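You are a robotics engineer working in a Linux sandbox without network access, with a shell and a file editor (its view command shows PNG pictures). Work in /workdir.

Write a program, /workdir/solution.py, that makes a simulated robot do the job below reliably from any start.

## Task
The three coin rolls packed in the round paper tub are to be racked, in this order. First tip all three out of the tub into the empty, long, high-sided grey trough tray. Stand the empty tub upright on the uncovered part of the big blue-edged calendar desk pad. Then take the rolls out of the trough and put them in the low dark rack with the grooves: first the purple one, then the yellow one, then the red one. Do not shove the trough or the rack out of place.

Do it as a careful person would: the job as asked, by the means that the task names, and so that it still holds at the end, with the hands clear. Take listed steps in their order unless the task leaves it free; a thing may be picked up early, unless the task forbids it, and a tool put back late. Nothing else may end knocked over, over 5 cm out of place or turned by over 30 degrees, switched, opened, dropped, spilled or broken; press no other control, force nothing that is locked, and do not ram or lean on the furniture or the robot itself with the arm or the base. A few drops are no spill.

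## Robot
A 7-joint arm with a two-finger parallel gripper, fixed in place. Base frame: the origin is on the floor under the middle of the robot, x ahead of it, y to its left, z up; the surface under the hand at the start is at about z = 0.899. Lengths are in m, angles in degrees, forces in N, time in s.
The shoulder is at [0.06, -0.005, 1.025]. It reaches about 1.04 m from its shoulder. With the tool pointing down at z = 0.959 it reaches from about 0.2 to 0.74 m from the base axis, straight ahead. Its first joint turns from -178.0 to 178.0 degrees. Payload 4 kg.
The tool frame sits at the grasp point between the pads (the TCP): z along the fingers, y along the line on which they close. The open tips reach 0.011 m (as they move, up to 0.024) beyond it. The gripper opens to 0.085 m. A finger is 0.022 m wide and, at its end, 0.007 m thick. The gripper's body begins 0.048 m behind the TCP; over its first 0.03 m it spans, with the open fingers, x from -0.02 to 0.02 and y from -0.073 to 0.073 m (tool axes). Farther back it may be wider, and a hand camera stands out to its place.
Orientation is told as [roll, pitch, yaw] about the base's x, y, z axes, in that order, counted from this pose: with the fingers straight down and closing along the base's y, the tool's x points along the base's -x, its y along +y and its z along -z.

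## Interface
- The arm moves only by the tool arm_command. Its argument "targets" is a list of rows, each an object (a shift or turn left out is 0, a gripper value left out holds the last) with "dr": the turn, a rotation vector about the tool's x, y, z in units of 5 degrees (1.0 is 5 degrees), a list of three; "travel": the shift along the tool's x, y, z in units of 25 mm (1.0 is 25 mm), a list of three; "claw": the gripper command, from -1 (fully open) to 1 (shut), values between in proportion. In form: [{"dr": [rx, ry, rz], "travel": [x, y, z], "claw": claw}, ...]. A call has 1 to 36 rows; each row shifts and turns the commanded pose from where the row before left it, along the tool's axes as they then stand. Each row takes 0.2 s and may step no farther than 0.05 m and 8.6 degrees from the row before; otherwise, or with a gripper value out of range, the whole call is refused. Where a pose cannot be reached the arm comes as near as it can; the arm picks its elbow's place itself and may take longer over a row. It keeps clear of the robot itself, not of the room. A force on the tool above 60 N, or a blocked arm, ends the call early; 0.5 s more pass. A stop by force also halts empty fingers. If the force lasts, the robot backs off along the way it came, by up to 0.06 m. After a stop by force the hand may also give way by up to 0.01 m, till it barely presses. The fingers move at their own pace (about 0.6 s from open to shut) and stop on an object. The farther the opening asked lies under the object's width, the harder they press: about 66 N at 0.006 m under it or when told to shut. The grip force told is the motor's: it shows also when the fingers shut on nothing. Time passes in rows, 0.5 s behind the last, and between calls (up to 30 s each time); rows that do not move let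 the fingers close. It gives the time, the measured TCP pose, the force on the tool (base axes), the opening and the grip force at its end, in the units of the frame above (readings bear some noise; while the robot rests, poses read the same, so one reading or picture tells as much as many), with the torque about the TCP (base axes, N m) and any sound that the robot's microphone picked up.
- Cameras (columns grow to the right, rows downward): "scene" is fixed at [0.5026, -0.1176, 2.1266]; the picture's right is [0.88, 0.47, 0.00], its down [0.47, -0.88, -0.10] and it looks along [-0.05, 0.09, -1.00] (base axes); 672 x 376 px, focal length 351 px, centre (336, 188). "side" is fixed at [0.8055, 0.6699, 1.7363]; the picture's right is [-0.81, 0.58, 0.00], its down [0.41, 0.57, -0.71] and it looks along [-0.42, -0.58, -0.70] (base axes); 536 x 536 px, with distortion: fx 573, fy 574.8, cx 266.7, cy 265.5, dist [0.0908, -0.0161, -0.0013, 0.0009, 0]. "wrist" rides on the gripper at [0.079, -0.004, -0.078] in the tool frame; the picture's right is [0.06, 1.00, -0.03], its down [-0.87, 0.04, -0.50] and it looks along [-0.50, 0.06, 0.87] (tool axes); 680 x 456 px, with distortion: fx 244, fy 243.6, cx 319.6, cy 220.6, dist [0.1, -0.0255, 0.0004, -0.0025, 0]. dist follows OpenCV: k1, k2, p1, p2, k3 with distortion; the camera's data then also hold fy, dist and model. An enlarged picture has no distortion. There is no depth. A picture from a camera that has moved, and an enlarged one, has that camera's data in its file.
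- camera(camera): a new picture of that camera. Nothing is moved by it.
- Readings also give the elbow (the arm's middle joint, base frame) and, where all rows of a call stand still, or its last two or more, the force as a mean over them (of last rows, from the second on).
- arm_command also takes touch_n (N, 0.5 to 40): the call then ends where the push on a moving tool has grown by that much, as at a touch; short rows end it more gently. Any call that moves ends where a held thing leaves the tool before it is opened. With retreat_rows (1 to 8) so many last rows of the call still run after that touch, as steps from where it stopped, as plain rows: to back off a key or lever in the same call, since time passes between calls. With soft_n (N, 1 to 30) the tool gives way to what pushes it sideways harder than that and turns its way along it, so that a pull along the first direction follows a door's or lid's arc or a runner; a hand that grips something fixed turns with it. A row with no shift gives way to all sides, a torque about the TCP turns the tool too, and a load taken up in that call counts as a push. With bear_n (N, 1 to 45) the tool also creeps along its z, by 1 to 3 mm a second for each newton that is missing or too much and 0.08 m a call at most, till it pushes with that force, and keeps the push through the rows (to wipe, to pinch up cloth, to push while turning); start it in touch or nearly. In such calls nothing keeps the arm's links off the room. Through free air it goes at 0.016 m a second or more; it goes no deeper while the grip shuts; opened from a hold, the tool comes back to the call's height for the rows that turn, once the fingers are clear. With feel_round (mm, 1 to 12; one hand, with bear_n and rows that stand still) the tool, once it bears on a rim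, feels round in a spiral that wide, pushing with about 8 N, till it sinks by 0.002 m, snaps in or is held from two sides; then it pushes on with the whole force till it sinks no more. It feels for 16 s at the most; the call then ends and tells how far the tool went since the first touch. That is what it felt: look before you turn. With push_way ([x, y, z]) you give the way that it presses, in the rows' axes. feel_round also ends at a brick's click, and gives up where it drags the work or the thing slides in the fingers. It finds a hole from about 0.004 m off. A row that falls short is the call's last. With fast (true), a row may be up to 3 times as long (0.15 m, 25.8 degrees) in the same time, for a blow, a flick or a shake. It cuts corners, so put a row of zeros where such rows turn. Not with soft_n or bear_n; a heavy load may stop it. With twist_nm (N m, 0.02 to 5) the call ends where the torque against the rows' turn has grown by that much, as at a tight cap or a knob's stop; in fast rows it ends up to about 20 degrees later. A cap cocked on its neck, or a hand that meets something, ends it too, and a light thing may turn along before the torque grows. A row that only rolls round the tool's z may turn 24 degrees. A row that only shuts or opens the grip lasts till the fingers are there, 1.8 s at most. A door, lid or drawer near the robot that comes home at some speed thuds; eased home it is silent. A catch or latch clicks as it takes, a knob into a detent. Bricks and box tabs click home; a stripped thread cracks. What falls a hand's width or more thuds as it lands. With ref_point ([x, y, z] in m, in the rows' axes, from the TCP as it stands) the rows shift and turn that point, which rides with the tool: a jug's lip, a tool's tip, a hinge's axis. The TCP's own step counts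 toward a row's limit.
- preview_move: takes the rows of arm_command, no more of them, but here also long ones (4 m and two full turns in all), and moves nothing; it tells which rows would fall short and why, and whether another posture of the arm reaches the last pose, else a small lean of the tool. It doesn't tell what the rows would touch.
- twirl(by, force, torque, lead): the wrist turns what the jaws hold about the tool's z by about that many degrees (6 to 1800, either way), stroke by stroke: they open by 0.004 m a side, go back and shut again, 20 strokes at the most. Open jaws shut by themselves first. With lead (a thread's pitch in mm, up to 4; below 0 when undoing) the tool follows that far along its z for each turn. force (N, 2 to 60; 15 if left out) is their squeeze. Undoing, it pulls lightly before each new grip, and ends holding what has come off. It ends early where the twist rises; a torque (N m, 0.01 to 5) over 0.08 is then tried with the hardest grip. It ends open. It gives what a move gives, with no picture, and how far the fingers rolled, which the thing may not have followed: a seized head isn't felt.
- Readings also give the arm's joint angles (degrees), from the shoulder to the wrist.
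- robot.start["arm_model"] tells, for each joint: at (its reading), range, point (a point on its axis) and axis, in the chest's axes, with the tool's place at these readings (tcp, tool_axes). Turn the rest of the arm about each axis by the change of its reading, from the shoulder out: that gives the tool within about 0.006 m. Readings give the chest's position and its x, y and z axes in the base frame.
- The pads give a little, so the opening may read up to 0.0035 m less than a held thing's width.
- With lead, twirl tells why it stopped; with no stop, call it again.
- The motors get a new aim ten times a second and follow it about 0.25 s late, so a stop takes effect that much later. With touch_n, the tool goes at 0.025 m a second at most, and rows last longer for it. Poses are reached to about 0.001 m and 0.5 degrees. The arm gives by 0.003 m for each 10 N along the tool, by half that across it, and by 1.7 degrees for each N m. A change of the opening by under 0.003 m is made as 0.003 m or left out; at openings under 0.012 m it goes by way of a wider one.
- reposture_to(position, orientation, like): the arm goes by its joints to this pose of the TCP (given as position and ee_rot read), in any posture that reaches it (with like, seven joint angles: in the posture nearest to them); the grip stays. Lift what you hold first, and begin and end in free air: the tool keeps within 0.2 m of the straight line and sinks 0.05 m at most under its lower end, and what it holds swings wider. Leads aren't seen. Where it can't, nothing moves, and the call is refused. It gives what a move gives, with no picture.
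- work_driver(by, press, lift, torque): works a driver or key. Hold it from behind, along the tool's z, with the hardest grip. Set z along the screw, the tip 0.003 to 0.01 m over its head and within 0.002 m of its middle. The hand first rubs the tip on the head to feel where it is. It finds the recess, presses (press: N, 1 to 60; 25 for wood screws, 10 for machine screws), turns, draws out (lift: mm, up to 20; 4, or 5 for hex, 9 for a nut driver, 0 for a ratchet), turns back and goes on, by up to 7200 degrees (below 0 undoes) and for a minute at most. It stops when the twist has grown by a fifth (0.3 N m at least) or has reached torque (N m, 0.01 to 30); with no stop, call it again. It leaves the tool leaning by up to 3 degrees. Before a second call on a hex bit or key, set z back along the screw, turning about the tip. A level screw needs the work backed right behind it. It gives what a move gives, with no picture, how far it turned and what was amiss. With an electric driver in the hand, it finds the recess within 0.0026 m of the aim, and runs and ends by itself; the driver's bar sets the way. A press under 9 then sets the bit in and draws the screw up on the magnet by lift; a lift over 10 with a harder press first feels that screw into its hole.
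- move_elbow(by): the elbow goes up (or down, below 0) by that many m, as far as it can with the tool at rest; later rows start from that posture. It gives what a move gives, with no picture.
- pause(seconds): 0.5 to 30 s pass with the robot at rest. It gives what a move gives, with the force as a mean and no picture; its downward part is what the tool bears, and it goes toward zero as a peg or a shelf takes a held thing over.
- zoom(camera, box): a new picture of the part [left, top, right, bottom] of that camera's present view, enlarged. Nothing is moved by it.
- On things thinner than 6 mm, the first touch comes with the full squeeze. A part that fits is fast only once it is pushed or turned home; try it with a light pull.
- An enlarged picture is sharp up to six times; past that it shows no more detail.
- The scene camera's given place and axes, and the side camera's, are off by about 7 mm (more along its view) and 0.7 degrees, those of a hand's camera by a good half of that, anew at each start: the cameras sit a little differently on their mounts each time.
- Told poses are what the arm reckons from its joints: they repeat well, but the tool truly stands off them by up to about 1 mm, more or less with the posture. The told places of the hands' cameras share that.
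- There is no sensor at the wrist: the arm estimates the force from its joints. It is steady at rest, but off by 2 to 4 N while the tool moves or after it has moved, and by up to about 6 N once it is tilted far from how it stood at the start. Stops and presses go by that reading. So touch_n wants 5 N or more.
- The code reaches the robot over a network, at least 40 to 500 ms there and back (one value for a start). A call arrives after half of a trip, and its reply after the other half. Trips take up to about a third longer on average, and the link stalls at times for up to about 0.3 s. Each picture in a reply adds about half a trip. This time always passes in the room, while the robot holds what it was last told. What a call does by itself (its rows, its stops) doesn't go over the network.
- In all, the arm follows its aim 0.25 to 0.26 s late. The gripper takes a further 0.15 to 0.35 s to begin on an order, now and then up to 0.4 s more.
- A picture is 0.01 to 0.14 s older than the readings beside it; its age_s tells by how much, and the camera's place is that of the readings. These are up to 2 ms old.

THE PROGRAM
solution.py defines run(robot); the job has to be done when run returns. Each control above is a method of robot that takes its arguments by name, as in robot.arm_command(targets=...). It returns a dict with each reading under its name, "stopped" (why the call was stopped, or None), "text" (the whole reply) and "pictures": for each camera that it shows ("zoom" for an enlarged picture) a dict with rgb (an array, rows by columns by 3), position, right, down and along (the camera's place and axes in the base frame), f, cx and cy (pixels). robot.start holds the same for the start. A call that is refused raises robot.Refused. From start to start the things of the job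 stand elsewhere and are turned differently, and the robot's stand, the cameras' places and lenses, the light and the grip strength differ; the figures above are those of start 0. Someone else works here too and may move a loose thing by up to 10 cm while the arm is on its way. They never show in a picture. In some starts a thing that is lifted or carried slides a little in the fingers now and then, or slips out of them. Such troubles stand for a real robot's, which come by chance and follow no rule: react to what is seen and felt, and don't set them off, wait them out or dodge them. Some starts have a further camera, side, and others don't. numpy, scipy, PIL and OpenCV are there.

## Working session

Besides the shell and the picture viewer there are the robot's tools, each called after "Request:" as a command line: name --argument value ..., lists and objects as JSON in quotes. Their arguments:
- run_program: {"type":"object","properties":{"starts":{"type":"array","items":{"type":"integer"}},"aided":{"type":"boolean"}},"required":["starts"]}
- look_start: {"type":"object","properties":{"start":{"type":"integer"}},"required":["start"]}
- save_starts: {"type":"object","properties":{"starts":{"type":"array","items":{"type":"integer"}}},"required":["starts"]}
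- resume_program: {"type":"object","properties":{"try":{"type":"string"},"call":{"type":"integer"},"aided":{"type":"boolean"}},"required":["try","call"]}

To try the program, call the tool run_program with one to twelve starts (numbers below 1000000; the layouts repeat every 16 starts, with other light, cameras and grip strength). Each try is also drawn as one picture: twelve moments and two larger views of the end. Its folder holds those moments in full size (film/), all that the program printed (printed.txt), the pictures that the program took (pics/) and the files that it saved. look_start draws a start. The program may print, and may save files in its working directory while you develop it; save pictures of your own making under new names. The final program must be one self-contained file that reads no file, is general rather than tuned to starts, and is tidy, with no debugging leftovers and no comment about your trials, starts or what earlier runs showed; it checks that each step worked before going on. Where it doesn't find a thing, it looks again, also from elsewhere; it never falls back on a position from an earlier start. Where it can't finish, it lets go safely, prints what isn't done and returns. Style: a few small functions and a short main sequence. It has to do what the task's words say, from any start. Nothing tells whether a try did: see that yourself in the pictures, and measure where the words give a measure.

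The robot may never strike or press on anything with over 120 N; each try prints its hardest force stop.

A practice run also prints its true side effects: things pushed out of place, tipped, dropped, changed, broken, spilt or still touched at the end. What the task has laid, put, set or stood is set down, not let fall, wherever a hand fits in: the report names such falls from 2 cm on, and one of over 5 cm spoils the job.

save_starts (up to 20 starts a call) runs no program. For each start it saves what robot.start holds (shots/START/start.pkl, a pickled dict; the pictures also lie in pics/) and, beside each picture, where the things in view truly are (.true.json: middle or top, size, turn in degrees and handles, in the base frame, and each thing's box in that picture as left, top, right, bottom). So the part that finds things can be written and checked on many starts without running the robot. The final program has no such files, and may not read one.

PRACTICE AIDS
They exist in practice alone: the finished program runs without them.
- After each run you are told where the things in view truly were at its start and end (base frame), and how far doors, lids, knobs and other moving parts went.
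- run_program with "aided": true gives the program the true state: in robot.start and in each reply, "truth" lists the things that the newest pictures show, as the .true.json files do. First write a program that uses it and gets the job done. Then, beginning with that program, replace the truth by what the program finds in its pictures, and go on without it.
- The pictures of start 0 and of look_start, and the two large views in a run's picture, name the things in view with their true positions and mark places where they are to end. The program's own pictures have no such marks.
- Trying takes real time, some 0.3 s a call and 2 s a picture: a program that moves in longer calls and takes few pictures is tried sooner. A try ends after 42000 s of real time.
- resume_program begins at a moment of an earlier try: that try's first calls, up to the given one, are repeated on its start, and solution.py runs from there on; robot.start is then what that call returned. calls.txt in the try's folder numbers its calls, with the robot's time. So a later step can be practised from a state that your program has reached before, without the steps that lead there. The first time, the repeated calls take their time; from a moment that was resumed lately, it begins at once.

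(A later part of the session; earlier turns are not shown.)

Request:
run_program --starts '[55,56,57,61,63,64,65,66,67,68,69,70]' --aided true

```text
start 55: the program ran to its end; ended at 228 s after 118 calls; force stops 0; side effects: none; picture: runs/035_start55/film.png
truly, at the start (base frame, m): paper tub middle [0.477, 0.179, 0.929], turned -84.0 degrees; narrow tray middle [0.393, -0.056, 0.919], turned 8.0 degrees; desk pad top [0.452, 0.367, 0.898], turned -83.0 degrees; two euro coin roll middle [0.491, 0.181, 0.911], turned 95.0 degrees; coin roll tray middle [0.511, -0.576, 0.904], turned -85.0 degrees; one euro coin roll middle [0.461, 0.177, 0.91], turned 95.0 degrees; five cent coin roll middle [0.474, 0.179, 0.929], turned -85.0 degrees; player card middle [0.57, -0.027, 0.942], turned -77.0 degrees; player card middle [0.605, -0.019, 0.942], turned -77.0 degrees; ok key middle [0.615, 0.098, 0.928], slid to -0.0 (shut 0.0, open 0.002); pay out key middle [0.609, 0.15, 0.928], slid to -0.0 (shut 0.0, open 0.002); player card middle [0.64, -0.011, 0.942], turned -77.0 degrees; plus ten key middle [0.653, 0.103, 0.928], slid to -0.0 (shut 0.0, open 0.002); plus five key middle [0.647, 0.154, 0.928], slid to -0.0 (shut 0.0, open 0.002); player card middle [0.675, -0.003, 0.942], turned -77.0 degrees; card rack middle [0.638, -0.011, 0.908], turned -77.0 degrees
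truly, at the end (base frame, m): paper tub middle [0.422, 0.395, 0.932], turned -121.0 degrees; narrow tray middle [0.393, -0.056, 0.919], turned 8.0 degrees; desk pad top [0.452, 0.367, 0.898], turned -83.0 degrees; two euro coin roll middle [0.511, -0.559, 0.912], turned 5.0 degrees; coin roll tray middle [0.511, -0.576, 0.904], turned -85.0 degrees; one euro coin roll middle [0.506, -0.519, 0.911], turned 5.0 degrees; five cent coin roll middle [0.504, -0.481, 0.91], turned -175.0 degrees; receipt pad middle [0.696, -0.478, 0.898], turned -113.0 degrees; desk bell middle [0.688, -0.688, 0.92], turned -83.0 degrees; ten euro banknote middle [0.661, -0.272, 0.899], its own corners [[0.603, -0.314, 0.899], [0.728, -0.296, 0.899], [0.719, -0.23, 0.899], [0.593, -0.248, 0.899]], 100% lying open; rubber stamp middle [0.82, -0.567, 0.934], turned -75.0 degrees; plus key middle [0.602, -0.209, 0.914], slid to -0.0 (shut 0.0, open 0.002); ink pad middle [0.818, -0.683, 0.903], turned -83.0 degrees; minus key middle [0.628, -0.205, 0.914], slid to -0.0 (shut 0.0, open 0.002); equals key middle [0.598, -0.182, 0.914], slid to -0.0 (shut 0.0, open 0.002); times key middle [0.654, -0.201, 0.914], slid to -0.0 (shut 0.0, open 0.002)
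truly, parts that move: ok key slides from 0 (shut) to 2 (open) mm: -0 at the start, -0 to -0 on the way, -0 at the end; pay out key slides from 0 (shut) to 2 (open) mm: -0 at the start, -0 to -0 on the way, -0 at the end; plus ten key slides from 0 (shut) to 2 (open) mm: -0 at the start, -0 to -0 on the way, -0 at the end; plus five key slides from 0 (shut) to 2 (open) mm: -0 at the start, -0 to -0 on the way, -0 at the end; zero key slides from 0 (shut) to 2 (open) mm: -0 at the start, -0 to -0 on the way, -0 at the end; comma key slides from 0 (shut) to 2 (open) mm: -0 at the start, -0 to -0 on the way, -0 at the end; one key slides from 0 (shut) to 2 (open) mm: -0 at the start, -0 to -0 on the way, -0 at the end; equals key slides from 0 (shut) to 2 (open) mm: -0 at the start, -0 to -0 on the way, -0 at the end

start 56: the program ran to its end; ended at 212 s after 104 calls; force stops 0; side effects: none; picture: runs/035_start56/film.png
truly, at the start (base frame, m): paper tub middle [0.5, 0.171, 0.942], turned -106.0 degrees; narrow tray middle [0.415, -0.054, 0.932], turned -168.0 degrees; desk pad top [0.49, 0.355, 0.91], turned -89.0 degrees; two euro coin roll middle [0.514, 0.168, 0.924], turned 74.0 degrees; coin roll tray middle [0.385, -0.404, 0.916], turned -68.0 degrees; one euro coin roll middle [0.487, 0.175, 0.923], turned 74.0 degrees; five cent coin roll middle [0.498, 0.172, 0.942], turned -106.0 degrees
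truly, at the end (base frame, m): paper tub middle [0.492, 0.372, 0.945], turned -123.0 degrees; narrow tray middle [0.414, -0.057, 0.932], turned -168.0 degrees; desk pad top [0.49, 0.355, 0.91], turned -89.0 degrees; two euro coin roll middle [0.38, -0.387, 0.925], turned 22.0 degrees; coin roll tray middle [0.385, -0.405, 0.916], turned -68.0 degrees; one euro coin roll middle [0.402, -0.454, 0.923], turned 22.0 degrees; five cent coin roll middle [0.393, -0.422, 0.922], turned -159.0 degrees; plus key middle [0.6, -0.236, 0.927], slid to -0.0 (shut 0.0, open 0.002); ten euro banknote middle [0.632, -0.303, 0.912], its own corners [[0.57, -0.339, 0.911], [0.697, -0.334, 0.911], [0.695, -0.267, 0.911], [0.568, -0.272, 0.911]], 100% lying open; equals key middle [0.599, -0.208, 0.927], slid to -0.0 (shut 0.0, open 0.002); minus key middle [0.626, -0.236, 0.927], slid to -0.0 (shut 0.0, open 0.002); receipt pad middle [0.67, -0.533, 0.91], turned -46.0 degrees; comma key middle [0.599, -0.18, 0.927], slid to -0.0 (shut 0.0, open 0.002); three key middle [0.625, -0.208, 0.927], slid to -0.0 (shut 0.0, open 0.002); times key middle [0.652, -0.236, 0.927], slid to -0.0 (shut 0.0, open 0.002); zero key middle [0.599, -0.152, 0.927], slid to -0.0 (shut 0.0, open 0.002)
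truly, parts that move: pay out key slides from 0 (shut) to 2 (open) mm: -0 at the start, -0 to -0 on the way, -0 at the end; plus five key slides from 0 (shut) to 2 (open) mm: -0 at the start, -0 to -0 on the way, -0 at the end; ok key slides from 0 (shut) to 2 (open) mm: -0 at the start, -0 to -0 on the way, -0 at the end; plus ten key slides from 0 (shut) to 2 (open) mm: -0 at the start, -0 to -0 on the way, -0 at the end; zero key slides from 0 (shut) to 2 (open) mm: -0 at the start, -0 to -0 on the way, -0 at the end; comma key slides from 0 (shut) to 2 (open) mm: -0 at the start, -0 to -0 on the way, -0 at the end; equals key slides from 0 (shut) to 2 (open) mm: -0 at the start, -0 to -0 on the way, -0 at the end; one key slides from 0 (shut) to 2 (open) mm: -0 at the start, -0 to -0 on the way, -0 at the end

start 57: the program ran to its end; ended at 193 s after 104 calls; force stops 0; side effects: none; picture: runs/035_start57/film.png
truly, at the start (base frame, m): paper tub middle [0.492, 0.175, 0.927], turned -78.0 degrees; narrow tray middle [0.493, -0.052, 0.917], turned 12.0 degrees; desk pad top [0.478, 0.354, 0.895], turned -83.0 degrees; two euro coin roll middle [0.507, 0.178, 0.909], turned 102.0 degrees; coin roll tray middle [0.502, -0.404, 0.901], turned 88.0 degrees; one euro coin roll middle [0.477, 0.172, 0.908], turned -78.0 degrees; five cent coin roll middle [0.49, 0.174, 0.926], turned -78.0 degrees; pay out key middle [0.637, 0.138, 0.926], slid to -0.0 (shut 0.0, open 0.002); ok key middle [0.643, 0.086, 0.926], slid to -0.0 (shut 0.0, open 0.002); plus five key middle [0.675, 0.142, 0.926], slid to -0.0 (shut 0.0, open 0.002); plus ten key middle [0.681, 0.091, 0.926], slid to -0.0 (shut 0.0, open 0.002); player card middle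 [0.641, -0.031, 0.94], turned -83.0 degrees; card terminal middle [0.708, 0.12, 0.92], turned -83.0 degrees; desk pad middle [0.497, 0.532, 0.894], turned -83.0 degrees; player card middle [0.676, -0.027, 0.94], turned -83.0 degrees
truly, at the end (base frame, m): paper tub middle [0.49, 0.376, 0.93], turned -127.0 degrees; narrow tray middle [0.493, -0.052, 0.917], turned 13.0 degrees; desk pad top [0.478, 0.354, 0.895], turned -83.0 degrees; two euro coin roll middle [0.503, -0.389, 0.91], turned -2.0 degrees; coin roll tray middle [0.502, -0.404, 0.901], turned 88.0 degrees; one euro coin roll middle [0.5, -0.46, 0.909], turned 177.0 degrees; five cent coin roll middle [0.505, -0.318, 0.908], turned 178.0 degrees; plus key middle [0.647, -0.212, 0.912], slid to -0.0 (shut 0.0, open 0.002); ten euro banknote middle [0.692, -0.284, 0.897], its own corners [[0.634, -0.326, 0.897], [0.76, -0.308, 0.897], [0.75, -0.241, 0.897], [0.624, -0.26, 0.897]], 100% lying open; equals key middle [0.643, -0.184, 0.912], slid to -0.0 (shut 0.0, open 0.002); minus key middle [0.673, -0.209, 0.912], slid to -0.0 (shut 0.0, open 0.002); comma key middle [0.64, -0.157, 0.912], slid to -0.0 (shut 0.0, open 0.002); three key middle [0.669, -0.181, 0.912], slid to -0.0 (shut 0.0, open 0.002); times key middle [0.698, -0.205, 0.912], slid to -0.0 (shut 0.0, open 0.002); receipt pad middle [0.693, -0.599, 0.895], turned -89.0 degrees; two key middle [0.665, -0.153, 0.912], slid to -0.0 (shut 0.0, open 0.002)
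truly, parts that move: pay out key slides from 0 (shut) to 2 (open) mm: -0 at the start, -0 to -0 on the way, -0 at the end; ok key slides from 0 (shut) to 2 (open) mm: -0 at the start, -0 to -0 on the way, -0 at the end; plus five key slides from 0 (shut) to 2 (open) mm: -0 at the start, -0 to -0 on the way, -0 at the end; plus ten key slides from 0 (shut) to 2 (open) mm: -0 at the start, -0 to -0 on the way, -0 at the end; zero key slides from 0 (shut) to 2 (open) mm: -0 at the start, -0 to -0 on the way, -0 at the end; comma key slides from 0 (shut) to 2 (open) mm: -0 at the start, -0 to -0 on the way, -0 at the end; one key slides from 0 (shut) to 2 (open) mm: -0 at the start, -0 to -0 on the way, -0 at the end; equals key slides from 0 (shut) to 2 (open) mm: -0 at the start, -0 to -0 on the way, -0 at the end

start 61: the program ran to its end; ended at 82 s after 33 calls; force stops 0; side effects: none; picture: runs/035_start61/film.png
truly, at the start (base frame, m): paper tub middle [0.447, 0.193, 0.931], turned -99.0 degrees; narrow tray middle [0.439, -0.038, 0.921], turned 1.0 degrees; desk pad top [0.442, 0.385, 0.899], turned -87.0 degrees; two euro coin roll middle [0.462, 0.191, 0.913], turned -99.0 degrees; coin roll tray middle [0.444, -0.43, 0.905], turned 80.0 degrees; one euro coin roll middle [0.43, 0.196, 0.912], turned 77.0 degrees; five cent coin roll middle [0.444, 0.194, 0.93], turned -100.0 degrees; player card middle [0.581, -0.009, 0.944], turned -87.0 degrees; ok key middle [0.591, 0.108, 0.93], slid to -0.0 (shut 0.0, open 0.002); pay out key middle [0.588, 0.16, 0.93], slid to -0.0 (shut 0.0, open 0.002); player card middle [0.617, -0.007, 0.944], turned -87.0 degrees; plus ten key middle [0.629, 0.11, 0.93], slid to -0.0 (shut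 0.0, open 0.002); plus five key middle [0.626, 0.162, 0.93], slid to -0.0 (shut 0.0, open 0.002); player card middle [0.653, -0.005, 0.944], turned -87.0 degrees; zero key middle [0.576, -0.116, 0.916], slid to -0.0 (shut 0.0, open 0.002); one key middle [0.601, -0.114, 0.916], slid to -0.0 (shut 0.0, open 0.002)
truly, at the end (base frame, m): paper tub middle [0.447, 0.193, 0.931], turned -99.0 degrees; narrow tray middle [0.439, -0.038, 0.921], turned 1.0 degrees; desk pad top [0.442, 0.385, 0.899], turned -87.0 degrees; two euro coin roll middle [0.462, 0.191, 0.913], turned -99.0 degrees; coin roll tray middle [0.444, -0.43, 0.905], turned 80.0 degrees; one euro coin roll middle [0.43, 0.196, 0.912], turned 77.0 degrees; five cent coin roll middle [0.444, 0.194, 0.93], turned -100.0 degrees; player card middle [0.653, -0.005, 0.944], turned -87.0 degrees; player card middle [0.617, -0.007, 0.944], turned -87.0 degrees; player card middle [0.689, -0.003, 0.944], turned -87.0 degrees; player card middle [0.581, -0.009, 0.944], turned -87.0 degrees; player card middle [0.725, 0.0, 0.944], turned -87.0 degrees; seven key middle [0.653, -0.111, 0.916], slid to -0.0 (shut 0.0, open 0.002); four key middle [0.627, -0.112, 0.916], slid to -0.0 (shut 0.0, open 0.002); card rack middle [0.651, -0.005, 0.909], turned -87.0 degrees; one key middle [0.601, -0.114, 0.916], slid to -0.0 (shut 0.0, open 0.002)
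truly, parts that move: ok key slides from 0 (shut) to 2 (open) mm: -0 at the start, -0 to -0 on the way, -0 at the end; pay out key slides from 0 (shut) to 2 (open) mm: -0 at the start, -0 to -0 on the way, -0 at the end; plus ten key slides from 0 (shut) to 2 (open) mm: -0 at the start, -0 to -0 on the way, -0 at the end; plus five key slides from 0 (shut) to 2 (open) mm: -0 at the start, -0 to -0 on the way, -0 at the end; zero key slides from 0 (shut) to 2 (open) mm: -0 at the start, -0 to -0 on the way, -0 at the end; one key slides from 0 (shut) to 2 (open) mm: -0 at the start, -0 to -0 on the way, -0 at the end; comma key slides from 0 (shut) to 2 (open) mm: -0 at the start, -0 to -0 on the way, -0 at the end; equals key slides from 0 (shut) to 2 (open) mm: -0 at the start, -0 to -0 on the way, -0 at the end
Not done: the tub was not found

start 63: the program ran to its end; ended at 269 s after 135 calls; force stops 0; side effects: none; picture: runs/035_start63/film.png
truly, at the start (base frame, m): paper tub middle [0.546, 0.17, 0.925], turned -103.0 degrees; narrow tray middle [0.486, -0.051, 0.915], turned 3.0 degrees; desk pad top [0.55, 0.35, 0.894], turned -94.0 degrees; two euro coin roll middle [0.557, 0.168, 0.907], turned 82.0 degrees; coin roll tray middle [0.416, -0.442, 0.9], turned 109.0 degrees; one euro coin roll middle [0.53, 0.172, 0.906], turned 83.0 degrees; five cent coin roll middle [0.541, 0.172, 0.925], turned -97.0 degrees
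truly, at the end (base frame, m): paper tub middle [0.552, 0.364, 0.928], turned -132.0 degrees; narrow tray middle [0.486, -0.051, 0.915], turned 3.0 degrees; desk pad top [0.55, 0.35, 0.894], turned -94.0 degrees; two euro coin roll middle [0.407, -0.423, 0.908], turned 19.0 degrees; coin roll tray middle [0.416, -0.442, 0.9], turned 109.0 degrees; one euro coin roll middle [0.424, -0.46, 0.907], turned 19.0 degrees; five cent coin roll middle [0.398, -0.385, 0.906], turned -161.0 degrees; receipt pad middle [0.634, -0.542, 0.894], turned -49.0 degrees; ten euro banknote middle [0.636, -0.317, 0.895], its own corners [[0.571, -0.348, 0.895], [0.698, -0.354, 0.895], [0.701, -0.287, 0.895], [0.574, -0.281, 0.895]], 100% lying open; plus key middle [0.609, -0.248, 0.91], slid to -0.0 (shut 0.0, open 0.002); minus key middle [0.635, -0.25, 0.91], slid to -0.0 (shut 0.0, open 0.002); equals key middle [0.611, -0.22, 0.91], slid to -0.0 (shut 0.0, open 0.002); desk bell middle [0.586, -0.731, 0.916], turned -94.0 degrees; three key middle [0.637, -0.222, 0.91], slid to -0.0 (shut 0.0, open 0.002); times key middle [0.661, -0.252, 0.91], slid to -0.0 (shut 0.0, open 0.002); comma key middle [0.613, -0.192, 0.91], slid to -0.0 (shut 0.0, open 0.002)
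truly, parts that move: pay out key slides from 0 (shut) to 2 (open) mm: -0 at the start, -0 to -0 on the way, -0 at the end; plus five key slides from 0 (shut) to 2 (open) mm: -0 at the start, -0 to -0 on the way, -0 at the end; ok key slides from 0 (shut) to 2 (open) mm: -0 at the start, -0 to -0 on the way, -0 at the end; plus ten key slides from 0 (shut) to 2 (open) mm: -0 at the start, -0 to -0 on the way, -0 at the end; zero key slides from 0 (shut) to 2 (open) mm: -0 at the start, -0 to -0 on the way, -0 at the end; comma key slides from 0 (shut) to 2 (open) mm: -0 at the start, -0 to -0 on the way, -0 at the end; one key slides from 0 (shut) to 2 (open) mm: -0 at the start, -0 to -0 on the way, -0 at the end; equals key slides from 0 (shut) to 2 (open) mm: -0 at the start, -0 to -0 on the way, -0 at the end

start 64: the program ran to its end; ended at 243 s after 140 calls; force stops 0; side effects: none; picture: runs/035_start64/film.png
truly, at the start (base frame, m): paper tub middle [0.472, 0.217, 0.934], turned -92.0 degrees; narrow tray middle [0.402, 0.0, 0.924], turned 16.0 degrees; desk pad top [0.463, 0.399, 0.902], turned -88.0 degrees; two euro coin roll middle [0.488, 0.218, 0.916], turned 94.0 degrees; coin roll tray middle [0.441, -0.396, 0.908], turned 87.0 degrees; one euro coin roll middle [0.457, 0.218, 0.915], turned -87.0 degrees; five cent coin roll middle [0.471, 0.217, 0.933], turned -86.0 degrees; player card middle [0.558, 0.021, 0.947], turned -99.0 degrees; zero key middle [0.582, -0.105, 0.919], slid to -0.0 (shut 0.0, open 0.002); comma key middle [0.583, -0.133, 0.919], slid to -0.0 (shut 0.0, open 0.002); equals key middle [0.584, -0.161, 0.919], slid to -0.0 (shut 0.0, open 0.002); plus key middle [0.585, -0.189, 0.919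], slid to -0.0 (shut 0.0, open 0.002); player card middle [0.594, 0.015, 0.947], turned -99.0 degrees; one key middle [0.608, -0.105, 0.919], slid to -0.0 (shut 0.0, open 0.002); two key middle [0.609, -0.133, 0.919], slid to -0.0 (shut 0.0, open 0.002); three key middle [0.61, -0.161, 0.919], slid to -0.0 (shut 0.0, open 0.002)
truly, at the end (base frame, m): paper tub middle [0.481, 0.432, 0.937], turned -122.0 degrees; narrow tray middle [0.397, -0.002, 0.924], turned 15.0 degrees; desk pad top [0.463, 0.399, 0.902], turned -88.0 degrees; two euro coin roll middle [0.441, -0.374, 0.917], turned -3.0 degrees; coin roll tray middle [0.441, -0.396, 0.908], turned 87.0 degrees; one euro coin roll middle [0.443, -0.409, 0.915], turned 177.0 degrees; five cent coin roll middle [0.44, -0.45, 0.914], turned 177.0 degrees; ten euro banknote middle [0.619, -0.255, 0.904], its own corners [[0.557, -0.292, 0.903], [0.684, -0.285, 0.903], [0.68, -0.218, 0.903], [0.554, -0.226, 0.903]], 100% lying open; plus key middle [0.585, -0.189, 0.919], slid to -0.0 (shut 0.0, open 0.002); minus key middle [0.611, -0.189, 0.919], slid to -0.0 (shut 0.0, open 0.002); equals key middle [0.584, -0.161, 0.919], slid to -0.0 (shut 0.0, open 0.002); receipt pad middle [0.646, -0.556, 0.902], turned -103.0 degrees; three key middle [0.61, -0.161, 0.919], slid to -0.0 (shut 0.0, open 0.002); times key middle [0.637, -0.188, 0.919], slid to -0.0 (shut 0.0, open 0.002); comma key middle [0.583, -0.133, 0.919], slid to -0.0 (shut 0.0, open 0.002); six key middle [0.636, -0.16, 0.919], slid to -0.0 (shut 0.0, open 0.002)
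truly, parts that move: zero key slides from 0 (shut) to 2 (open) mm: -0 at the start, -0 to -0 on the way, -0 at the end; comma key slides from 0 (shut) to 2 (open) mm: -0 at the start, -0 to -0 on the way, -0 at the end; equals key slides from 0 (shut) to 2 (open) mm: -0 at the start, -0 to -0 on the way, -0 at the end; plus key slides from 0 (shut) to 2 (open) mm: -0 at the start, -0 to -0 on the way, -0 at the end; one key slides from 0 (shut) to 2 (open) mm: -0 at the start, -0 to -0 on the way, -0 at the end; two key slides from 0 (shut) to 2 (open) mm: -0 at the start, -0 to -0 on the way, -0 at the end; three key slides from 0 (shut) to 2 (open) mm: -0 at the start, -0 to -0 on the way, -0 at the end; pay out key slides from 0 (shut) to 2 (open) mm: -0 at the start, -0 to -0 on the way, -0 at the end

start 65: the program ran to its end; ended at 217 s after 104 calls; force stops 0; side effects: none; picture: runs/035_start65/film.png
truly, at the start (base frame, m): paper tub middle [0.531, 0.15, 0.933], turned -77.0 degrees; narrow tray middle [0.468, -0.067, 0.922], turned -7.0 degrees; desk pad top [0.536, 0.336, 0.901], turned -94.0 degrees; two euro coin roll middle [0.545, 0.154, 0.915], turned 103.0 degrees; coin roll tray middle [0.394, -0.59, 0.907], turned 98.0 degrees; one euro coin roll middle [0.518, 0.147, 0.914], turned 103.0 degrees; five cent coin roll middle [0.53, 0.15, 0.933], turned -77.0 degrees; player card middle [0.601, -0.083, 0.946], turned -88.0 degrees; player card middle [0.637, -0.082, 0.946], turned -88.0 degrees; ok key middle [0.646, 0.041, 0.931], slid to -0.0 (shut 0.0, open 0.002); pay out key middle [0.65, 0.093, 0.931], slid to -0.0 (shut 0.0, open 0.002); player card middle [0.673, -0.08, 0.946], turned -88.0 degrees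; zero key middle [0.599, -0.178, 0.917], slid to -0.0 (shut 0.0, open 0.002); plus ten key middle [0.683, 0.038, 0.931], slid to -0.0 (shut 0.0, open 0.002); comma key middle [0.597, -0.206, 0.917], slid to -0.0 (shut 0.0, open 0.002); one key middle [0.625, -0.18, 0.917], slid to -0.0 (shut 0.0, open 0.002)
truly, at the end (base frame, m): paper tub middle [0.562, 0.336, 0.936], turned -134.0 degrees; narrow tray middle [0.468, -0.068, 0.922], turned -7.0 degrees; desk pad top [0.536, 0.336, 0.901], turned -94.0 degrees; two euro coin roll middle [0.386, -0.534, 0.915], turned 8.0 degrees; coin roll tray middle [0.394, -0.59, 0.907], turned 98.0 degrees; one euro coin roll middle [0.388, -0.568, 0.914], turned 7.0 degrees; five cent coin roll middle [0.381, -0.495, 0.913], turned -172.0 degrees; desk bell middle [0.567, -0.745, 0.923], turned -94.0 degrees; receipt pad middle [0.607, -0.565, 0.901], turned -109.0 degrees; ink pad middle [0.696, -0.765, 0.906], turned -94.0 degrees; rubber stamp middle [0.72, -0.651, 0.937], turned -86.0 degrees; ten euro banknote middle [0.62, -0.331, 0.903], its own corners [[0.554, -0.362, 0.902], [0.681, -0.368, 0.902], [0.685, -0.301, 0.902], [0.558, -0.295, 0.902]], 100% lying open; plus key middle [0.593, -0.262, 0.917], slid to -0.0 (shut 0.0, open 0.002)
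truly, parts that move: ok key slides from 0 (shut) to 2 (open) mm: -0 at the start, -0 to -0 on the way, -0 at the end; pay out key slides from 0 (shut) to 2 (open) mm: -0 at the start, -0 to -0 on the way, -0 at the end; zero key slides from 0 (shut) to 2 (open) mm: -0 at the start, -0 to -0 on the way, -0 at the end; plus ten key slides from 0 (shut) to 2 (open) mm: -0 at the start, -0 to -0 on the way, -0 at the end; comma key slides from 0 (shut) to 2 (open) mm: -0 at the start, -0 to -0 on the way, -0 at the end; one key slides from 0 (shut) to 2 (open) mm: -0 at the start, -0 to -0 on the way, -0 at the end; plus five key slides from 0 (shut) to 2 (open) mm: -0 at the start, -0 to -0 on the way, -0 at the end; equals key slides from 0 (shut) to 2 (open) mm: -0 at the start, -0 to -0 on the way, -0 at the end

start 66: the program ran to its end; ended at 250 s after 120 calls; force stops 0; side effects: none; picture: runs/035_start66/film.png
truly, at the start (base frame, m): paper tub middle [0.537, 0.134, 0.925], turned -85.0 degrees; narrow tray middle [0.483, -0.114, 0.914], turned 5.0 degrees; desk pad top [0.545, 0.324, 0.893], turned -89.0 degrees; two euro coin roll middle [0.551, 0.135, 0.907], turned 95.0 degrees; coin roll tray middle [0.496, -0.624, 0.899], turned 108.0 degrees; one euro coin roll middle [0.524, 0.132, 0.906], turned 95.0 degrees; five cent coin roll middle [0.535, 0.133, 0.925], turned -85.0 degrees; player card middle [0.63, -0.094, 0.938], turned -79.0 degrees; player card middle [0.666, -0.087, 0.938], turned -79.0 degrees; ok key middle [0.68, 0.039, 0.923], slid to -0.0 (shut 0.0, open 0.002); player card middle [0.701, -0.08, 0.938], turned -79.0 degrees; pay out key middle [0.679, 0.091, 0.923], slid to -0.0 (shut 0.0, open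 0.002); zero key middle [0.653, -0.183, 0.909], slid to -0.0 (shut 0.0, open 0.002); plus ten key middle [0.718, 0.039, 0.923], slid to -0.0 (shut 0.0, open 0.002); card rack middle [0.699, -0.081, 0.903], turned -79.0 degrees; comma key middle [0.653, -0.211, 0.909], slid to -0.0 (shut 0.0, open 0.002)
truly, at the end (base frame, m): paper tub middle [0.537, 0.334, 0.928], turned -133.0 degrees; narrow tray middle [0.483, -0.114, 0.914], turned 5.0 degrees; desk pad top [0.545, 0.324, 0.893], turned -89.0 degrees; two euro coin roll middle [0.48, -0.572, 0.907], turned 18.0 degrees; coin roll tray middle [0.496, -0.624, 0.899], turned 108.0 degrees; one euro coin roll middle [0.465, -0.534, 0.906], turned 18.0 degrees; five cent coin roll middle [0.49, -0.613, 0.905], turned -162.0 degrees; receipt pad middle [0.667, -0.597, 0.893], turned -71.0 degrees; bell button middle [0.67, -0.75, 0.95], slid to -0.0 (shut 0.0, open 0.005); desk bell middle [0.67, -0.75, 0.915], turned -89.0 degrees; rubber stamp middle [0.814, -0.644, 0.929], turned -81.0 degrees; ink pad middle [0.799, -0.759, 0.898], turned -89.0 degrees; ten euro banknote middle [0.686, -0.334, 0.895], its own corners [[0.624, -0.37, 0.894], [0.75, -0.365, 0.894], [0.748, -0.298, 0.894], [0.621, -0.303, 0.894]], 100% lying open; plus key middle [0.653, -0.267, 0.909], slid to -0.0 (shut 0.0, open 0.002); minus key middle [0.679, -0.267, 0.909], slid to -0.0 (shut 0.0, open 0.002)
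truly, parts that move: ok key slides from 0 (shut) to 2 (open) mm: -0 at the start, -0 to -0 on the way, -0 at the end; pay out key slides from 0 (shut) to 2 (open) mm: -0 at the start, -0 to -0 on the way, -0 at the end; zero key slides from 0 (shut) to 2 (open) mm: -0 at the start, -0 to -0 on the way, -0 at the end; plus ten key slides from 0 (shut) to 2 (open) mm: -0 at the start, -0 to -0 on the way, -0 at the end; comma key slides from 0 (shut) to 2 (open) mm: -0 at the start, -0 to -0 on the way, -0 at the end; plus five key slides from 0 (shut) to 2 (open) mm: -0 at the start, -0 to -0 on the way, -0 at the end; equals key slides from 0 (shut) to 2 (open) mm: -0 at the start, -0 to -0 on the way, -0 at the end; one key slides from 0 (shut) to 2 (open) mm: -0 at the start, -0 to -0 on the way, -0 at the end

start 67: the program ran to its end; ended at 198 s after 105 calls; force stops 0; side effects: none; picture: runs/035_start67/film.png
truly, at the start (base frame, m): paper tub middle [0.535, 0.14, 0.938], turned -99.0 degrees; narrow tray middle [0.482, -0.081, 0.927], turned -6.0 degrees; desk pad top [0.56, 0.327, 0.906], turned -95.0 degrees; two euro coin roll middle [0.553, 0.137, 0.92], turned 86.0 degrees; coin roll tray middle [0.416, -0.57, 0.912], turned 71.0 degrees; one euro coin roll middle [0.521, 0.142, 0.919], turned 81.0 degrees; five cent coin roll middle [0.535, 0.14, 0.936], turned -95.0 degrees; plus key middle [0.607, -0.272, 0.922], slid to -0.0 (shut 0.0, open 0.002); equals key middle [0.61, -0.244, 0.922], slid to -0.0 (shut 0.0, open 0.002); comma key middle [0.612, -0.216, 0.922], slid to -0.0 (shut 0.0, open 0.002); zero key middle [0.615, -0.188, 0.922], slid to -0.0 (shut 0.0, open 0.002); minus key middle [0.633, -0.274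, 0.922], slid to -0.0 (shut 0.0, open 0.002); three key middle [0.636, -0.246, 0.922], slid to -0.0 (shut 0.0, open 0.002)
truly, at the end (base frame, m): paper tub middle [0.551, 0.328, 0.941], turned -138.0 degrees; narrow tray middle [0.482, -0.081, 0.927], turned -6.0 degrees; desk pad top [0.56, 0.327, 0.906], turned -95.0 degrees; two euro coin roll middle [0.424, -0.552, 0.92], turned -19.0 degrees; coin roll tray middle [0.416, -0.57, 0.912], turned 71.0 degrees; one euro coin roll middle [0.434, -0.521, 0.919], turned -19.0 degrees; five cent coin roll middle [0.448, -0.477, 0.918], turned 161.0 degrees; receipt pad middle [0.622, -0.633, 0.906], turned -83.0 degrees; bell button middle [0.574, -0.754, 0.963], slid to -0.0 (shut 0.0, open 0.005); desk bell middle [0.574, -0.754, 0.928], turned -95.0 degrees; ten euro banknote middle [0.633, -0.341, 0.908], its own corners [[0.567, -0.371, 0.907], [0.694, -0.379, 0.907], [0.698, -0.312, 0.907], [0.572, -0.304, 0.907]], 100% lying open; plus key middle [0.607, -0.272, 0.922], slid to -0.0 (shut 0.0, open 0.002); minus key middle [0.633, -0.274, 0.922], slid to -0.0 (shut 0.0, open 0.002); rubber stamp middle [0.728, -0.663, 0.942], turned -87.0 degrees; equals key middle [0.61, -0.244, 0.922], slid to -0.0 (shut 0.0, open 0.002); times key middle [0.659, -0.276, 0.922], slid to -0.0 (shut 0.0, open 0.002)
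truly, parts that move: plus key slides from 0 (shut) to 2 (open) mm: -0 at the start, -0 to -0 on the way, -0 at the end; equals key slides from 0 (shut) to 2 (open) mm: -0 at the start, -0 to -0 on the way, -0 at the end; comma key slides from 0 (shut) to 2 (open) mm: -0 at the start, -0 to -0 on the way, -0 at the end; zero key slides from 0 (shut) to 2 (open) mm: -0 at the start, -0 to -0 on the way, -0 at the end; minus key slides from 0 (shut) to 2 (open) mm: -0 at the start, -0 to -0 on the way, -0 at the end; three key slides from 0 (shut) to 2 (open) mm: -0 at the start, -0 to -0 on the way, -0 at the end; pay out key slides from 0 (shut) to 2 (open) mm: -0 at the start, -0 to -0 on the way, -0 at the end; plus five key slides from 0 (shut) to 2 (open) mm: -0 at the start, -0 to -0 on the way, -0 at the end

start 68: the program ran to its end; ended at 226 s after 104 calls; force stops 0; side effects: none; picture: runs/035_start68/film.png
truly, at the start (base frame, m): paper tub middle [0.503, 0.128, 0.943], turned -79.0 degrees; narrow tray middle [0.47, -0.11, 0.932], turned -2.0 degrees; desk pad top [0.501, 0.315, 0.911], turned -90.0 degrees; two euro coin roll middle [0.516, 0.131, 0.925], turned 101.0 degrees; coin roll tray middle [0.421, -0.557, 0.917], turned -78.0 degrees; one euro coin roll middle [0.49, 0.125, 0.924], turned 101.0 degrees; five cent coin roll middle [0.502, 0.127, 0.943], turned 100.0 degrees; player card middle [0.608, -0.077, 0.956], turned -91.0 degrees; player card middle [0.644, -0.078, 0.956], turned -91.0 degrees; ok key middle [0.633, 0.028, 0.941], slid to -0.0 (shut 0.0, open 0.002); zero key middle [0.604, -0.194, 0.927], slid to -0.0 (shut 0.0, open 0.002); comma key middle [0.604, -0.222, 0.927], slid to -0.0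 (shut 0.0, open 0.002); player card middle [0.68, -0.079, 0.956], turned -91.0 degrees; pay out key middle [0.633, 0.08, 0.941], slid to -0.0 (shut 0.0, open 0.002); one key middle [0.63, -0.194, 0.927], slid to -0.0 (shut 0.0, open 0.002); equals key middle [0.604, -0.25, 0.927], slid to -0.0 (shut 0.0, open 0.002)
truly, at the end (base frame, m): paper tub middle [0.534, 0.335, 0.946], turned -131.0 degrees; narrow tray middle [0.471, -0.113, 0.932], turned -2.0 degrees; desk pad top [0.501, 0.315, 0.911], turned -90.0 degrees; two euro coin roll middle [0.411, -0.503, 0.925], turned 12.0 degrees; coin roll tray middle [0.422, -0.557, 0.917], turned -78.0 degrees; one euro coin roll middle [0.419, -0.544, 0.924], turned 12.0 degrees; five cent coin roll middle [0.402, -0.459, 0.923], turned 12.0 degrees; receipt pad middle [0.627, -0.545, 0.911], turned -64.0 degrees; bell button middle [0.615, -0.761, 0.968], slid to -0.0 (shut 0.0, open 0.005); desk bell middle [0.615, -0.761, 0.933], turned -90.0 degrees; ten euro banknote middle [0.636, -0.345, 0.913], its own corners [[0.573, -0.38, 0.912], [0.7, -0.376, 0.912], [0.698, -0.309, 0.912], [0.572, -0.313, 0.912]], 100% lying open; plus key middle [0.604, -0.278, 0.927], slid to -0.0 (shut 0.0, open 0.002); minus key middle [0.63, -0.278, 0.927], slid to -0.0 (shut 0.0, open 0.002); equals key middle [0.604, -0.25, 0.927], slid to -0.0 (shut 0.0, open 0.002); rubber stamp middle [0.761, -0.656, 0.947], turned -82.0 degrees; times key middle [0.656, -0.278, 0.927], slid to -0.0 (shut 0.0, open 0.002)
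truly, parts that move: ok key slides from 0 (shut) to 2 (open) mm: -0 at the start, -0 to -0 on the way, -0 at the end; zero key slides from 0 (shut) to 2 (open) mm: -0 at the start, -0 to -0 on the way, -0 at the end; comma key slides from 0 (shut) to 2 (open) mm: -0 at the start, -0 to -0 on the way, -0 at the end; pay out key slides from 0 (shut) to 2 (open) mm: -0 at the start, -0 to -0 on the way, -0 at the end; one key slides from 0 (shut) to 2 (open) mm: -0 at the start, -0 to -0 on the way, -0 at the end; equals key slides from 0 (shut) to 2 (open) mm: -0 at the start, -0 to -0 on the way, -0 at the end; plus five key slides from 0 (shut) to 2 (open) mm: -0 at the start, -0 to -0 on the way, -0 at the end; plus ten key slides from 0 (shut) to 2 (open) mm: -0 at the start, -0 to -0 on the way, -0 at the end

start 69: the program ran to its end; ended at 234 s after 119 calls; force stops 0; side effects: none; picture: runs/035_start69/film.png
truly, at the start (base frame, m): paper tub middle [0.499, 0.175, 0.93], turned -83.0 degrees; narrow tray middle [0.398, -0.088, 0.92], turned -177.0 degrees; desk pad top [0.501, 0.358, 0.898], turned -93.0 degrees; two euro coin roll middle [0.513, 0.173, 0.912], turned 95.0 degrees; coin roll tray middle [0.405, -0.419, 0.904], turned -102.0 degrees; one euro coin roll middle [0.486, 0.173, 0.911], turned 97.0 degrees; five cent coin roll middle [0.495, 0.177, 0.932], turned 90.0 degrees; player card middle [0.594, -0.049, 0.943], turned -93.0 degrees; ok key middle [0.617, 0.065, 0.929], slid to -0.0 (shut 0.0, open 0.002); player card middle [0.63, -0.051, 0.943], turned -93.0 degrees; pay out key middle [0.62, 0.117, 0.929], slid to -0.0 (shut 0.0, open 0.002); zero key middle [0.566, -0.145, 0.915], slid to -0.0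 (shut 0.0, open 0.002); plus ten key middle [0.655, 0.063, 0.929], slid to -0.0 (shut 0.0, open 0.002); player card middle [0.666, -0.053, 0.943], turned -93.0 degrees; comma key middle [0.563, -0.173, 0.915], slid to -0.0 (shut 0.0, open 0.002); one key middle [0.592, -0.148, 0.915], slid to -0.0 (shut 0.0, open 0.002)
truly, at the end (base frame, m): paper tub middle [0.524, 0.397, 0.933], turned -121.0 degrees; narrow tray middle [0.398, -0.088, 0.92], turned -177.0 degrees; desk pad top [0.501, 0.358, 0.898], turned -93.0 degrees; two euro coin roll middle [0.408, -0.401, 0.913], turned -12.0 degrees; coin roll tray middle [0.405, -0.419, 0.904], turned -102.0 degrees; one euro coin roll middle [0.401, -0.438, 0.912], turned -12.0 degrees; five cent coin roll middle [0.416, -0.372, 0.911], turned -12.0 degrees; plus key middle [0.557, -0.229, 0.915], slid to -0.0 (shut 0.0, open 0.002); ten euro banknote middle [0.6, -0.307, 0.9], its own corners [[0.535, -0.339, 0.9], [0.662, -0.342, 0.9], [0.664, -0.275, 0.9], [0.537, -0.272, 0.9]], 100% lying open; minus key middle [0.583, -0.232, 0.915], slid to -0.0 (shut 0.0, open 0.002); equals key middle [0.56, -0.201, 0.915], slid to -0.0 (shut 0.0, open 0.002); times key middle [0.609, -0.235, 0.915], slid to -0.0 (shut 0.0, open 0.002); three key middle [0.586, -0.204, 0.915], slid to -0.0 (shut 0.0, open 0.002); receipt pad middle [0.593, -0.6, 0.898], turned -139.0 degrees; comma key middle [0.563, -0.173, 0.915], slid to -0.0 (shut 0.0, open 0.002); six key middle [0.612, -0.207, 0.915], slid to -0.0 (shut 0.0, open 0.002)
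truly, parts that move: ok key slides from 0 (shut) to 2 (open) mm: -0 at the start, -0 to -0 on the way, -0 at the end; pay out key slides from 0 (shut) to 2 (open) mm: -0 at the start, -0 to -0 on the way, -0 at the end; zero key slides from 0 (shut) to 2 (open) mm: -0 at the start, -0 to -0 on the way, -0 at the end; plus ten key slides from 0 (shut) to 2 (open) mm: -0 at the start, -0 to -0 on the way, -0 at the end; comma key slides from 0 (shut) to 2 (open) mm: -0 at the start, -0 to -0 on the way, -0 at the end; one key slides from 0 (shut) to 2 (open) mm: -0 at the start, -0 to -0 on the way, -0 at the end; plus five key slides from 0 (shut) to 2 (open) mm: -0 at the start, -0 to -0 on the way, -0 at the end; equals key slides from 0 (shut) to 2 (open) mm: -0 at the start, -0 to -0 on the way, -0 at the end

start 70: the program ran to its end; ended at 282 s after 133 calls; force stops 0; side effects: none; picture: runs/035_start70/film.png
truly, at the start (base frame, m): paper tub middle [0.524, 0.119, 0.935], turned -86.0 degrees; narrow tray middle [0.345, -0.193, 0.925], turned -16.0 degrees; desk pad top [0.54, 0.303, 0.903], turned -97.0 degrees; two euro coin roll middle [0.538, 0.12, 0.917], turned 94.0 degrees; coin roll tray middle [0.382, -0.561, 0.909], turned 98.0 degrees; one euro coin roll middle [0.511, 0.118, 0.916], turned 94.0 degrees; five cent coin roll middle [0.522, 0.119, 0.935], turned -86.0 degrees; player card middle [0.605, -0.11, 0.948], turned -97.0 degrees; zero key middle [0.561, -0.21, 0.92], slid to -0.0 (shut 0.0, open 0.002); player card middle [0.641, -0.115, 0.948], turned -97.0 degrees; comma key middle [0.558, -0.238, 0.92], slid to -0.0 (shut 0.0, open 0.002); ok key middle [0.636, 0.003, 0.934], slid to -0.0 (shut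 0.0, open 0.002); one key middle [0.587, -0.213, 0.92], slid to -0.0 (shut 0.0, open 0.002); equals key middle [0.556, -0.266, 0.92], slid to -0.0 (shut 0.0, open 0.002); two key middle [0.584, -0.241, 0.92], slid to -0.0 (shut 0.0, open 0.002); pay out key middle [0.643, 0.055, 0.934], slid to -0.0 (shut 0.0, open 0.002)
truly, at the end (base frame, m): paper tub middle [0.556, 0.332, 0.938], turned -130.0 degrees; narrow tray middle [0.345, -0.194, 0.925], turned -16.0 degrees; desk pad top [0.54, 0.303, 0.903], turned -97.0 degrees; two euro coin roll middle [0.379, -0.543, 0.918], turned 8.0 degrees; coin roll tray middle [0.383, -0.562, 0.909], turned 98.0 degrees; one euro coin roll middle [0.373, -0.502, 0.917], turned 8.0 degrees; five cent coin roll middle [0.386, -0.579, 0.916], turned -172.0 degrees; receipt pad middle [0.575, -0.588, 0.903], turned -141.0 degrees; bell button middle [0.524, -0.778, 0.96], slid to -0.0 (shut 0.0, open 0.005); desk bell middle [0.524, -0.778, 0.926], turned -97.0 degrees; ten euro banknote middle [0.594, -0.368, 0.905], its own corners [[0.528, -0.395, 0.905], [0.654, -0.407, 0.905], [0.661, -0.34, 0.905], [0.534, -0.328, 0.905]], 100% lying open; plus key middle [0.553, -0.294, 0.92], slid to -0.0 (shut 0.0, open 0.002); minus key middle [0.579, -0.296, 0.92], slid to -0.0 (shut 0.0, open 0.002); rubber stamp middle [0.681, -0.692, 0.939], turned -89.0 degrees; equals key middle [0.556, -0.266, 0.92], slid to -0.0 (shut 0.0, open 0.002); times key middle [0.605, -0.299, 0.92], slid to -0.0 (shut 0.0, open 0.002)
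truly, parts that move: zero key slides from 0 (shut) to 2 (open) mm: -0 at the start, -0 to -0 on the way, -0 at the end; comma key slides from 0 (shut) to 2 (open) mm: -0 at the start, -0 to -0 on the way, -0 at the end; ok key slides from 0 (shut) to 2 (open) mm: -0 at the start, -0 to -0 on the way, -0 at the end; one key slides from 0 (shut) to 2 (open) mm: -0 at the start, -0 to -0 on the way, -0 at the end; equals key slides from 0 (shut) to 2 (open) mm: -0 at the start, -0 to -0 on the way, -0 at the end; two key slides from 0 (shut) to 2 (open) mm: -0 at the start, -0 to -0 on the way, -0 at the end; pay out key slides from 0 (shut) to 2 (open) mm: -0 at the start, -0 to -0 on the way, -0 at the end; plus five key slides from 0 (shut) to 2 (open) mm: -0 at the start, -0 to -0 on the way, -0 at the end
```

```bash
cd /workdir; python dev/sm.py 035
```

```text
== 035_start55
109.0 E refine trough 0.99 err [-5.5 -0.1] -0.9
109.0 E grasps purple 430 (end, open 14, held, ([ 0. , 0. , 13.8]), lean 0, wrist -60) in trough [(p, [-74, -1, 17], 92), (y, [-103, -2, 16], 92), (r, [-127, -3, 15], 93)]
151.6 E refine trough 0.99 err [-5.5 -0.1] -0.9
192.0 E refine trough 0.99 err [-5.5 -0.1] -0.9
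228.2 real 301 grip 76 tilts 1 1 2 80 113 2 1 1 1 refused 8 previews 4 {'trough': (5.5, 0.44), 'tub': (0.7, 1.0), 'rack': (1.0, 1.0), 'roll1': (1.9, 0.89), 'roll2': (1.0, 0.92)}
== 035_start56
104.5 E refine rack 0.86 err [-15.1  39.8] -0.5
109.0 E grasps purple 136 (end, open 14, held, ([ 6. , 0. , 13.8]), lean 0, wrist 18) in trough [(p, [-6, -56, 17], 179), (y, [-54, 36, 16], 56), (r, [-135, -3, 15], 90)]
212.0 real 277 grip 90 tilts 0 1 1 81 114 5 6 5 5 refused 1 previews 1 {'trough': (3.5, 0.42), 'tub': (0.9, 1.0), 'rack': (39.8, 0.86), 'roll1': (1.9, 0.83), 'roll2': (1.3, 0.78)}
== 035_start57
 55.7 E refine trough 0.40 err [-8.8 -1.1] 3.1
 92.3 E refine rack 0.88 err [ 1.2 42.1] 0.0
 95.7 E grasps purple 252 (end, open 14, held, ([ 6. , 0. , 13.8]), lean 8, wrist -64) in trough [(p, [-31, -1, 17], 94), (y, [-58, 5, 16], 91), (r, [-67, -39, 15], 142)]
131.8 E refine rack 0.87 err [ 0.8 41.8] 0.4
162.0 E refine rack 0.89 err [ 1.2 41.8] 0.4
192.8 E refine rack 0.87 err [ 1.2 41.8] 0.4
192.8 real 261 grip 79 tilts 0 0 1 81 114 1 1 1 1 refused 1 previews 0 {'trough': (8.8, 0.4), 'tub': (0.5, 1.0), 'rack': (42.1, 0.87), 'roll1': (1.0, 0.94), 'roll2': (0.8, 0.97)}
== 035_start61
 43.3 E refine tub 0.51 err [ -0.8 -25. ]
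 46.5 E refine tub 0.42 err [ 185.4 -215.7]
 71.5 E refine tub 0.45 err [  2.2 -25.4]
 74.7 E refine tub 0.40 err [ 162.9 -217.3]
 78.3 E refine tub 0.52 err [ -0.4 -22.6]
 81.5 E refine tub 0.38 err [ 162.9 -217.3]
 81.5 PRINT Not done: the tub was not found
 81.5 real 103 grip 0 tilts refused 0 previews 0 {'trough': (0.6, 0.95), 'tub': (217.3, 0.38)}
== 035_start63
 40.0 E refine trough 0.51 err [177.5 599.4] 79.1
 85.2 E refine trough 0.42 err [-8.9  0.8] 2.3
128.7 E grasps purple 524 (end, open 14, held, ([ 0. , 0. , 13.8]), lean 0, wrist -70) in trough [(p, [-82, 3, 17], 89), (y, [-138, 13, 16], 89), (r, [-114, 2, 15], 90)]
168.7 E grasps yellow 0 None in trough [(p, [-368, 98, 17], 105), (y, [-138, 13, 16], 88), (r, [-113, 2, 15], 90)]
189.1 NUDGED yellow
268.4 real 335 grip 26 tilts 0 2 2 77 112 4 3 3 3 refused 3 previews 3 {'trough': (599.4, 0.42), 'tub': (0.8, 1.0), 'rack': (1.1, 0.99), 'roll1': (2.3, 0.89), 'roll2': (1.4, 0.74)}
== 035_start64
 49.4 E refine trough 0.40 err [-7.3 -0.6] 2.7
 96.1 E grasps purple 652 (end, open 14, held, ([ 0. , 0. , 13.8]), lean 0, wrist -85) in trough [(p, [25, 1, 17], 83), (y, [-136, 26, 16], 91), (r, [-98, 31, 15], 62)]
135.9 E grasps yellow 0 None in trough [(p, [-369, 65, 17], 71), (y, [-136, 26, 16], 91), (r, [-99, 30, 15], 62)]
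151.0     moved trough [0.403, -0.001, 0.924] -> [0.396, -0.001, 0.924] yaw 15.0 tilt 0
153.8 NUDGED yellow
177.0 NUDGED yellow
242.5 real 300 grip 31 tilts 0 3 7 79 112 14 14 14 14 refused 4 previews 1 {'trough': (7.3, 0.4), 'tub': (1.6, 1.0), 'rack': (0.5, 1.0), 'roll1': (1.8, 0.97), 'roll2': (1.5, 0.89)}
== 035_start65
101.8 E grasps purple 178 (end, open 14, held, ([-3. , 0. , 13.8]), lean 0, wrist -107) in trough [(p, [134, -4, 17], 89), (y, [-29, 3, 16], 86), (r, [-137, 0, 15], 90)]
217.0 real 290 grip 79 tilts 1 1 1 80 113 1 2 2 2 refused 1 previews 1 {'trough': (2.6, 0.38), 'tub': (0.9, 0.96), 'rack': (0.9, 1.0), 'roll1': (1.3, 0.92), 'roll2': (0.6, 0.78)}
== 035_start66
109.2 E grasps purple 502 (end, open 14, held, ([ 0. , 0. , 13.8]), lean 0, wrist -76) in trough [(p, [2, -2, 17], 84), (y, [-130, 6, 16], 90), (r, [-29, 0, 15], 87)]
249.5 real 316 grip 32 tilts 0 0 1 80 113 2 2 2 2 refused 9 previews 9 {'trough': (4.1, 0.3), 'tub': (1.3, 0.95), 'rack': (1.6, 1.0), 'roll1': (7.0, 0.97), 'roll2': (2.2, 0.81)}
== 035_start67
 90.9 E grasps purple 534 (end, open 14, held, ([ 0. , 0. , 13.8]), lean 0, wrist -74) in trough [(p, [-82, -1, 17], 91), (y, [-115, -1, 16], 91), (r, [-138, 4, 15], 90)]
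197.5 real 256 grip 62 tilts 1 1 1 80 114 1 1 1 2 refused 1 previews 2 {'trough': (3.1, 0.38), 'tub': (0.8, 1.0), 'rack': (1.0, 1.0), 'roll1': (1.6, 0.92), 'roll2': (0.6, 0.72)}
== 035_start68
103.7 E grasps purple 298 (end, open 14, held, ([ 3. , 0. , 13.8]), lean 0, wrist -64) in trough [(p, [-113, -3, 17], 90), (y, [33, 1, 16], 96), (r, [-139, -6, 15], 93)]
225.0 real 285 grip 85 tilts 0 0 1 80 113 2 2 2 2 refused 1 previews 1 {'trough': (2.9, 0.38), 'tub': (0.7, 1.0), 'rack': (1.0, 1.0), 'roll1': (2.7, 0.89), 'roll2': (1.8, 0.74)}
== 035_start69
 55.4 E refine trough 0.29 err [-5.9 -4.9] 3.2
102.0 E roll purple 1 0.97 err [  0.9  -6.7 -11.3] 0.4 pitch 1
102.0 E grasps purple 0 None in trough [(p, [-99, 0, 4], 88), (y, [-68, -1, 16], 88), (r, [-129, -4, 15], 87)]
122.2 NUDGED purple
233.7 real 302 grip 77 tilts 0 0 1 81 114 1 1 1 1 refused 1 previews 1 {'trough': (5.9, 0.29), 'tub': (1.9, 1.0), 'rack': (1.6, 1.0), 'roll1': (11.3, 0.94), 'roll2': (1.8, 0.81)}
== 035_start70
105.1 E grasps purple 668 (end, open 14, held, ([ 0. , 0. , 13.8]), lean 0, wrist -83) in trough [(p, [44, -1, 17], 86), (y, [-130, 23, 16], 90), (r, [-79, 8, 15], 86)]
125.5     moved purple [0.356, -0.152, 0.918] -> [0.358, -0.145, 0.918] yaw -19.0 tilt 64
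125.5   #52 arm_co 5 [0.3558, -0.1517, 0.9816] w 0.0403 g 3 F [-0.1, 0.2, -0.3] STOP stopped in row 5: the held thing left the tool; the commanded pose is now the measured one
174.3 E roll purple 1 0.95 err [-0.2 -1.  10.9] -0.4 pitch 0
179.6 E grasps yellow 36 (TIP, open 3, held, ([ 0. , 0. , 25.2]), lean 34, wrist 37) in trough [(p, [-326, -132, 27], 114), (y, [-130, 23, 16], 90), (r, [-79, 8, 15], 86)]
199.7 NUDGED yellow
239.5 E roll purple 1 0.97 err [ 0.3 -0.5 10.3] -1.0 pitch 1
282.1 E roll purple 1 0.97 err [ 0.  -0.3  9.8] -0.3 pitch 1
282.1 real 331 grip 59 tilts 0 0 4 81 113 8 8 8 8 refused 1 previews 1 {'trough': (2.9, 0.4), 'tub': (0.4, 0.97), 'rack': (0.7, 1.0), 'roll1': (10.9, 0.92), 'roll2': (1.2, 0.83)}
```

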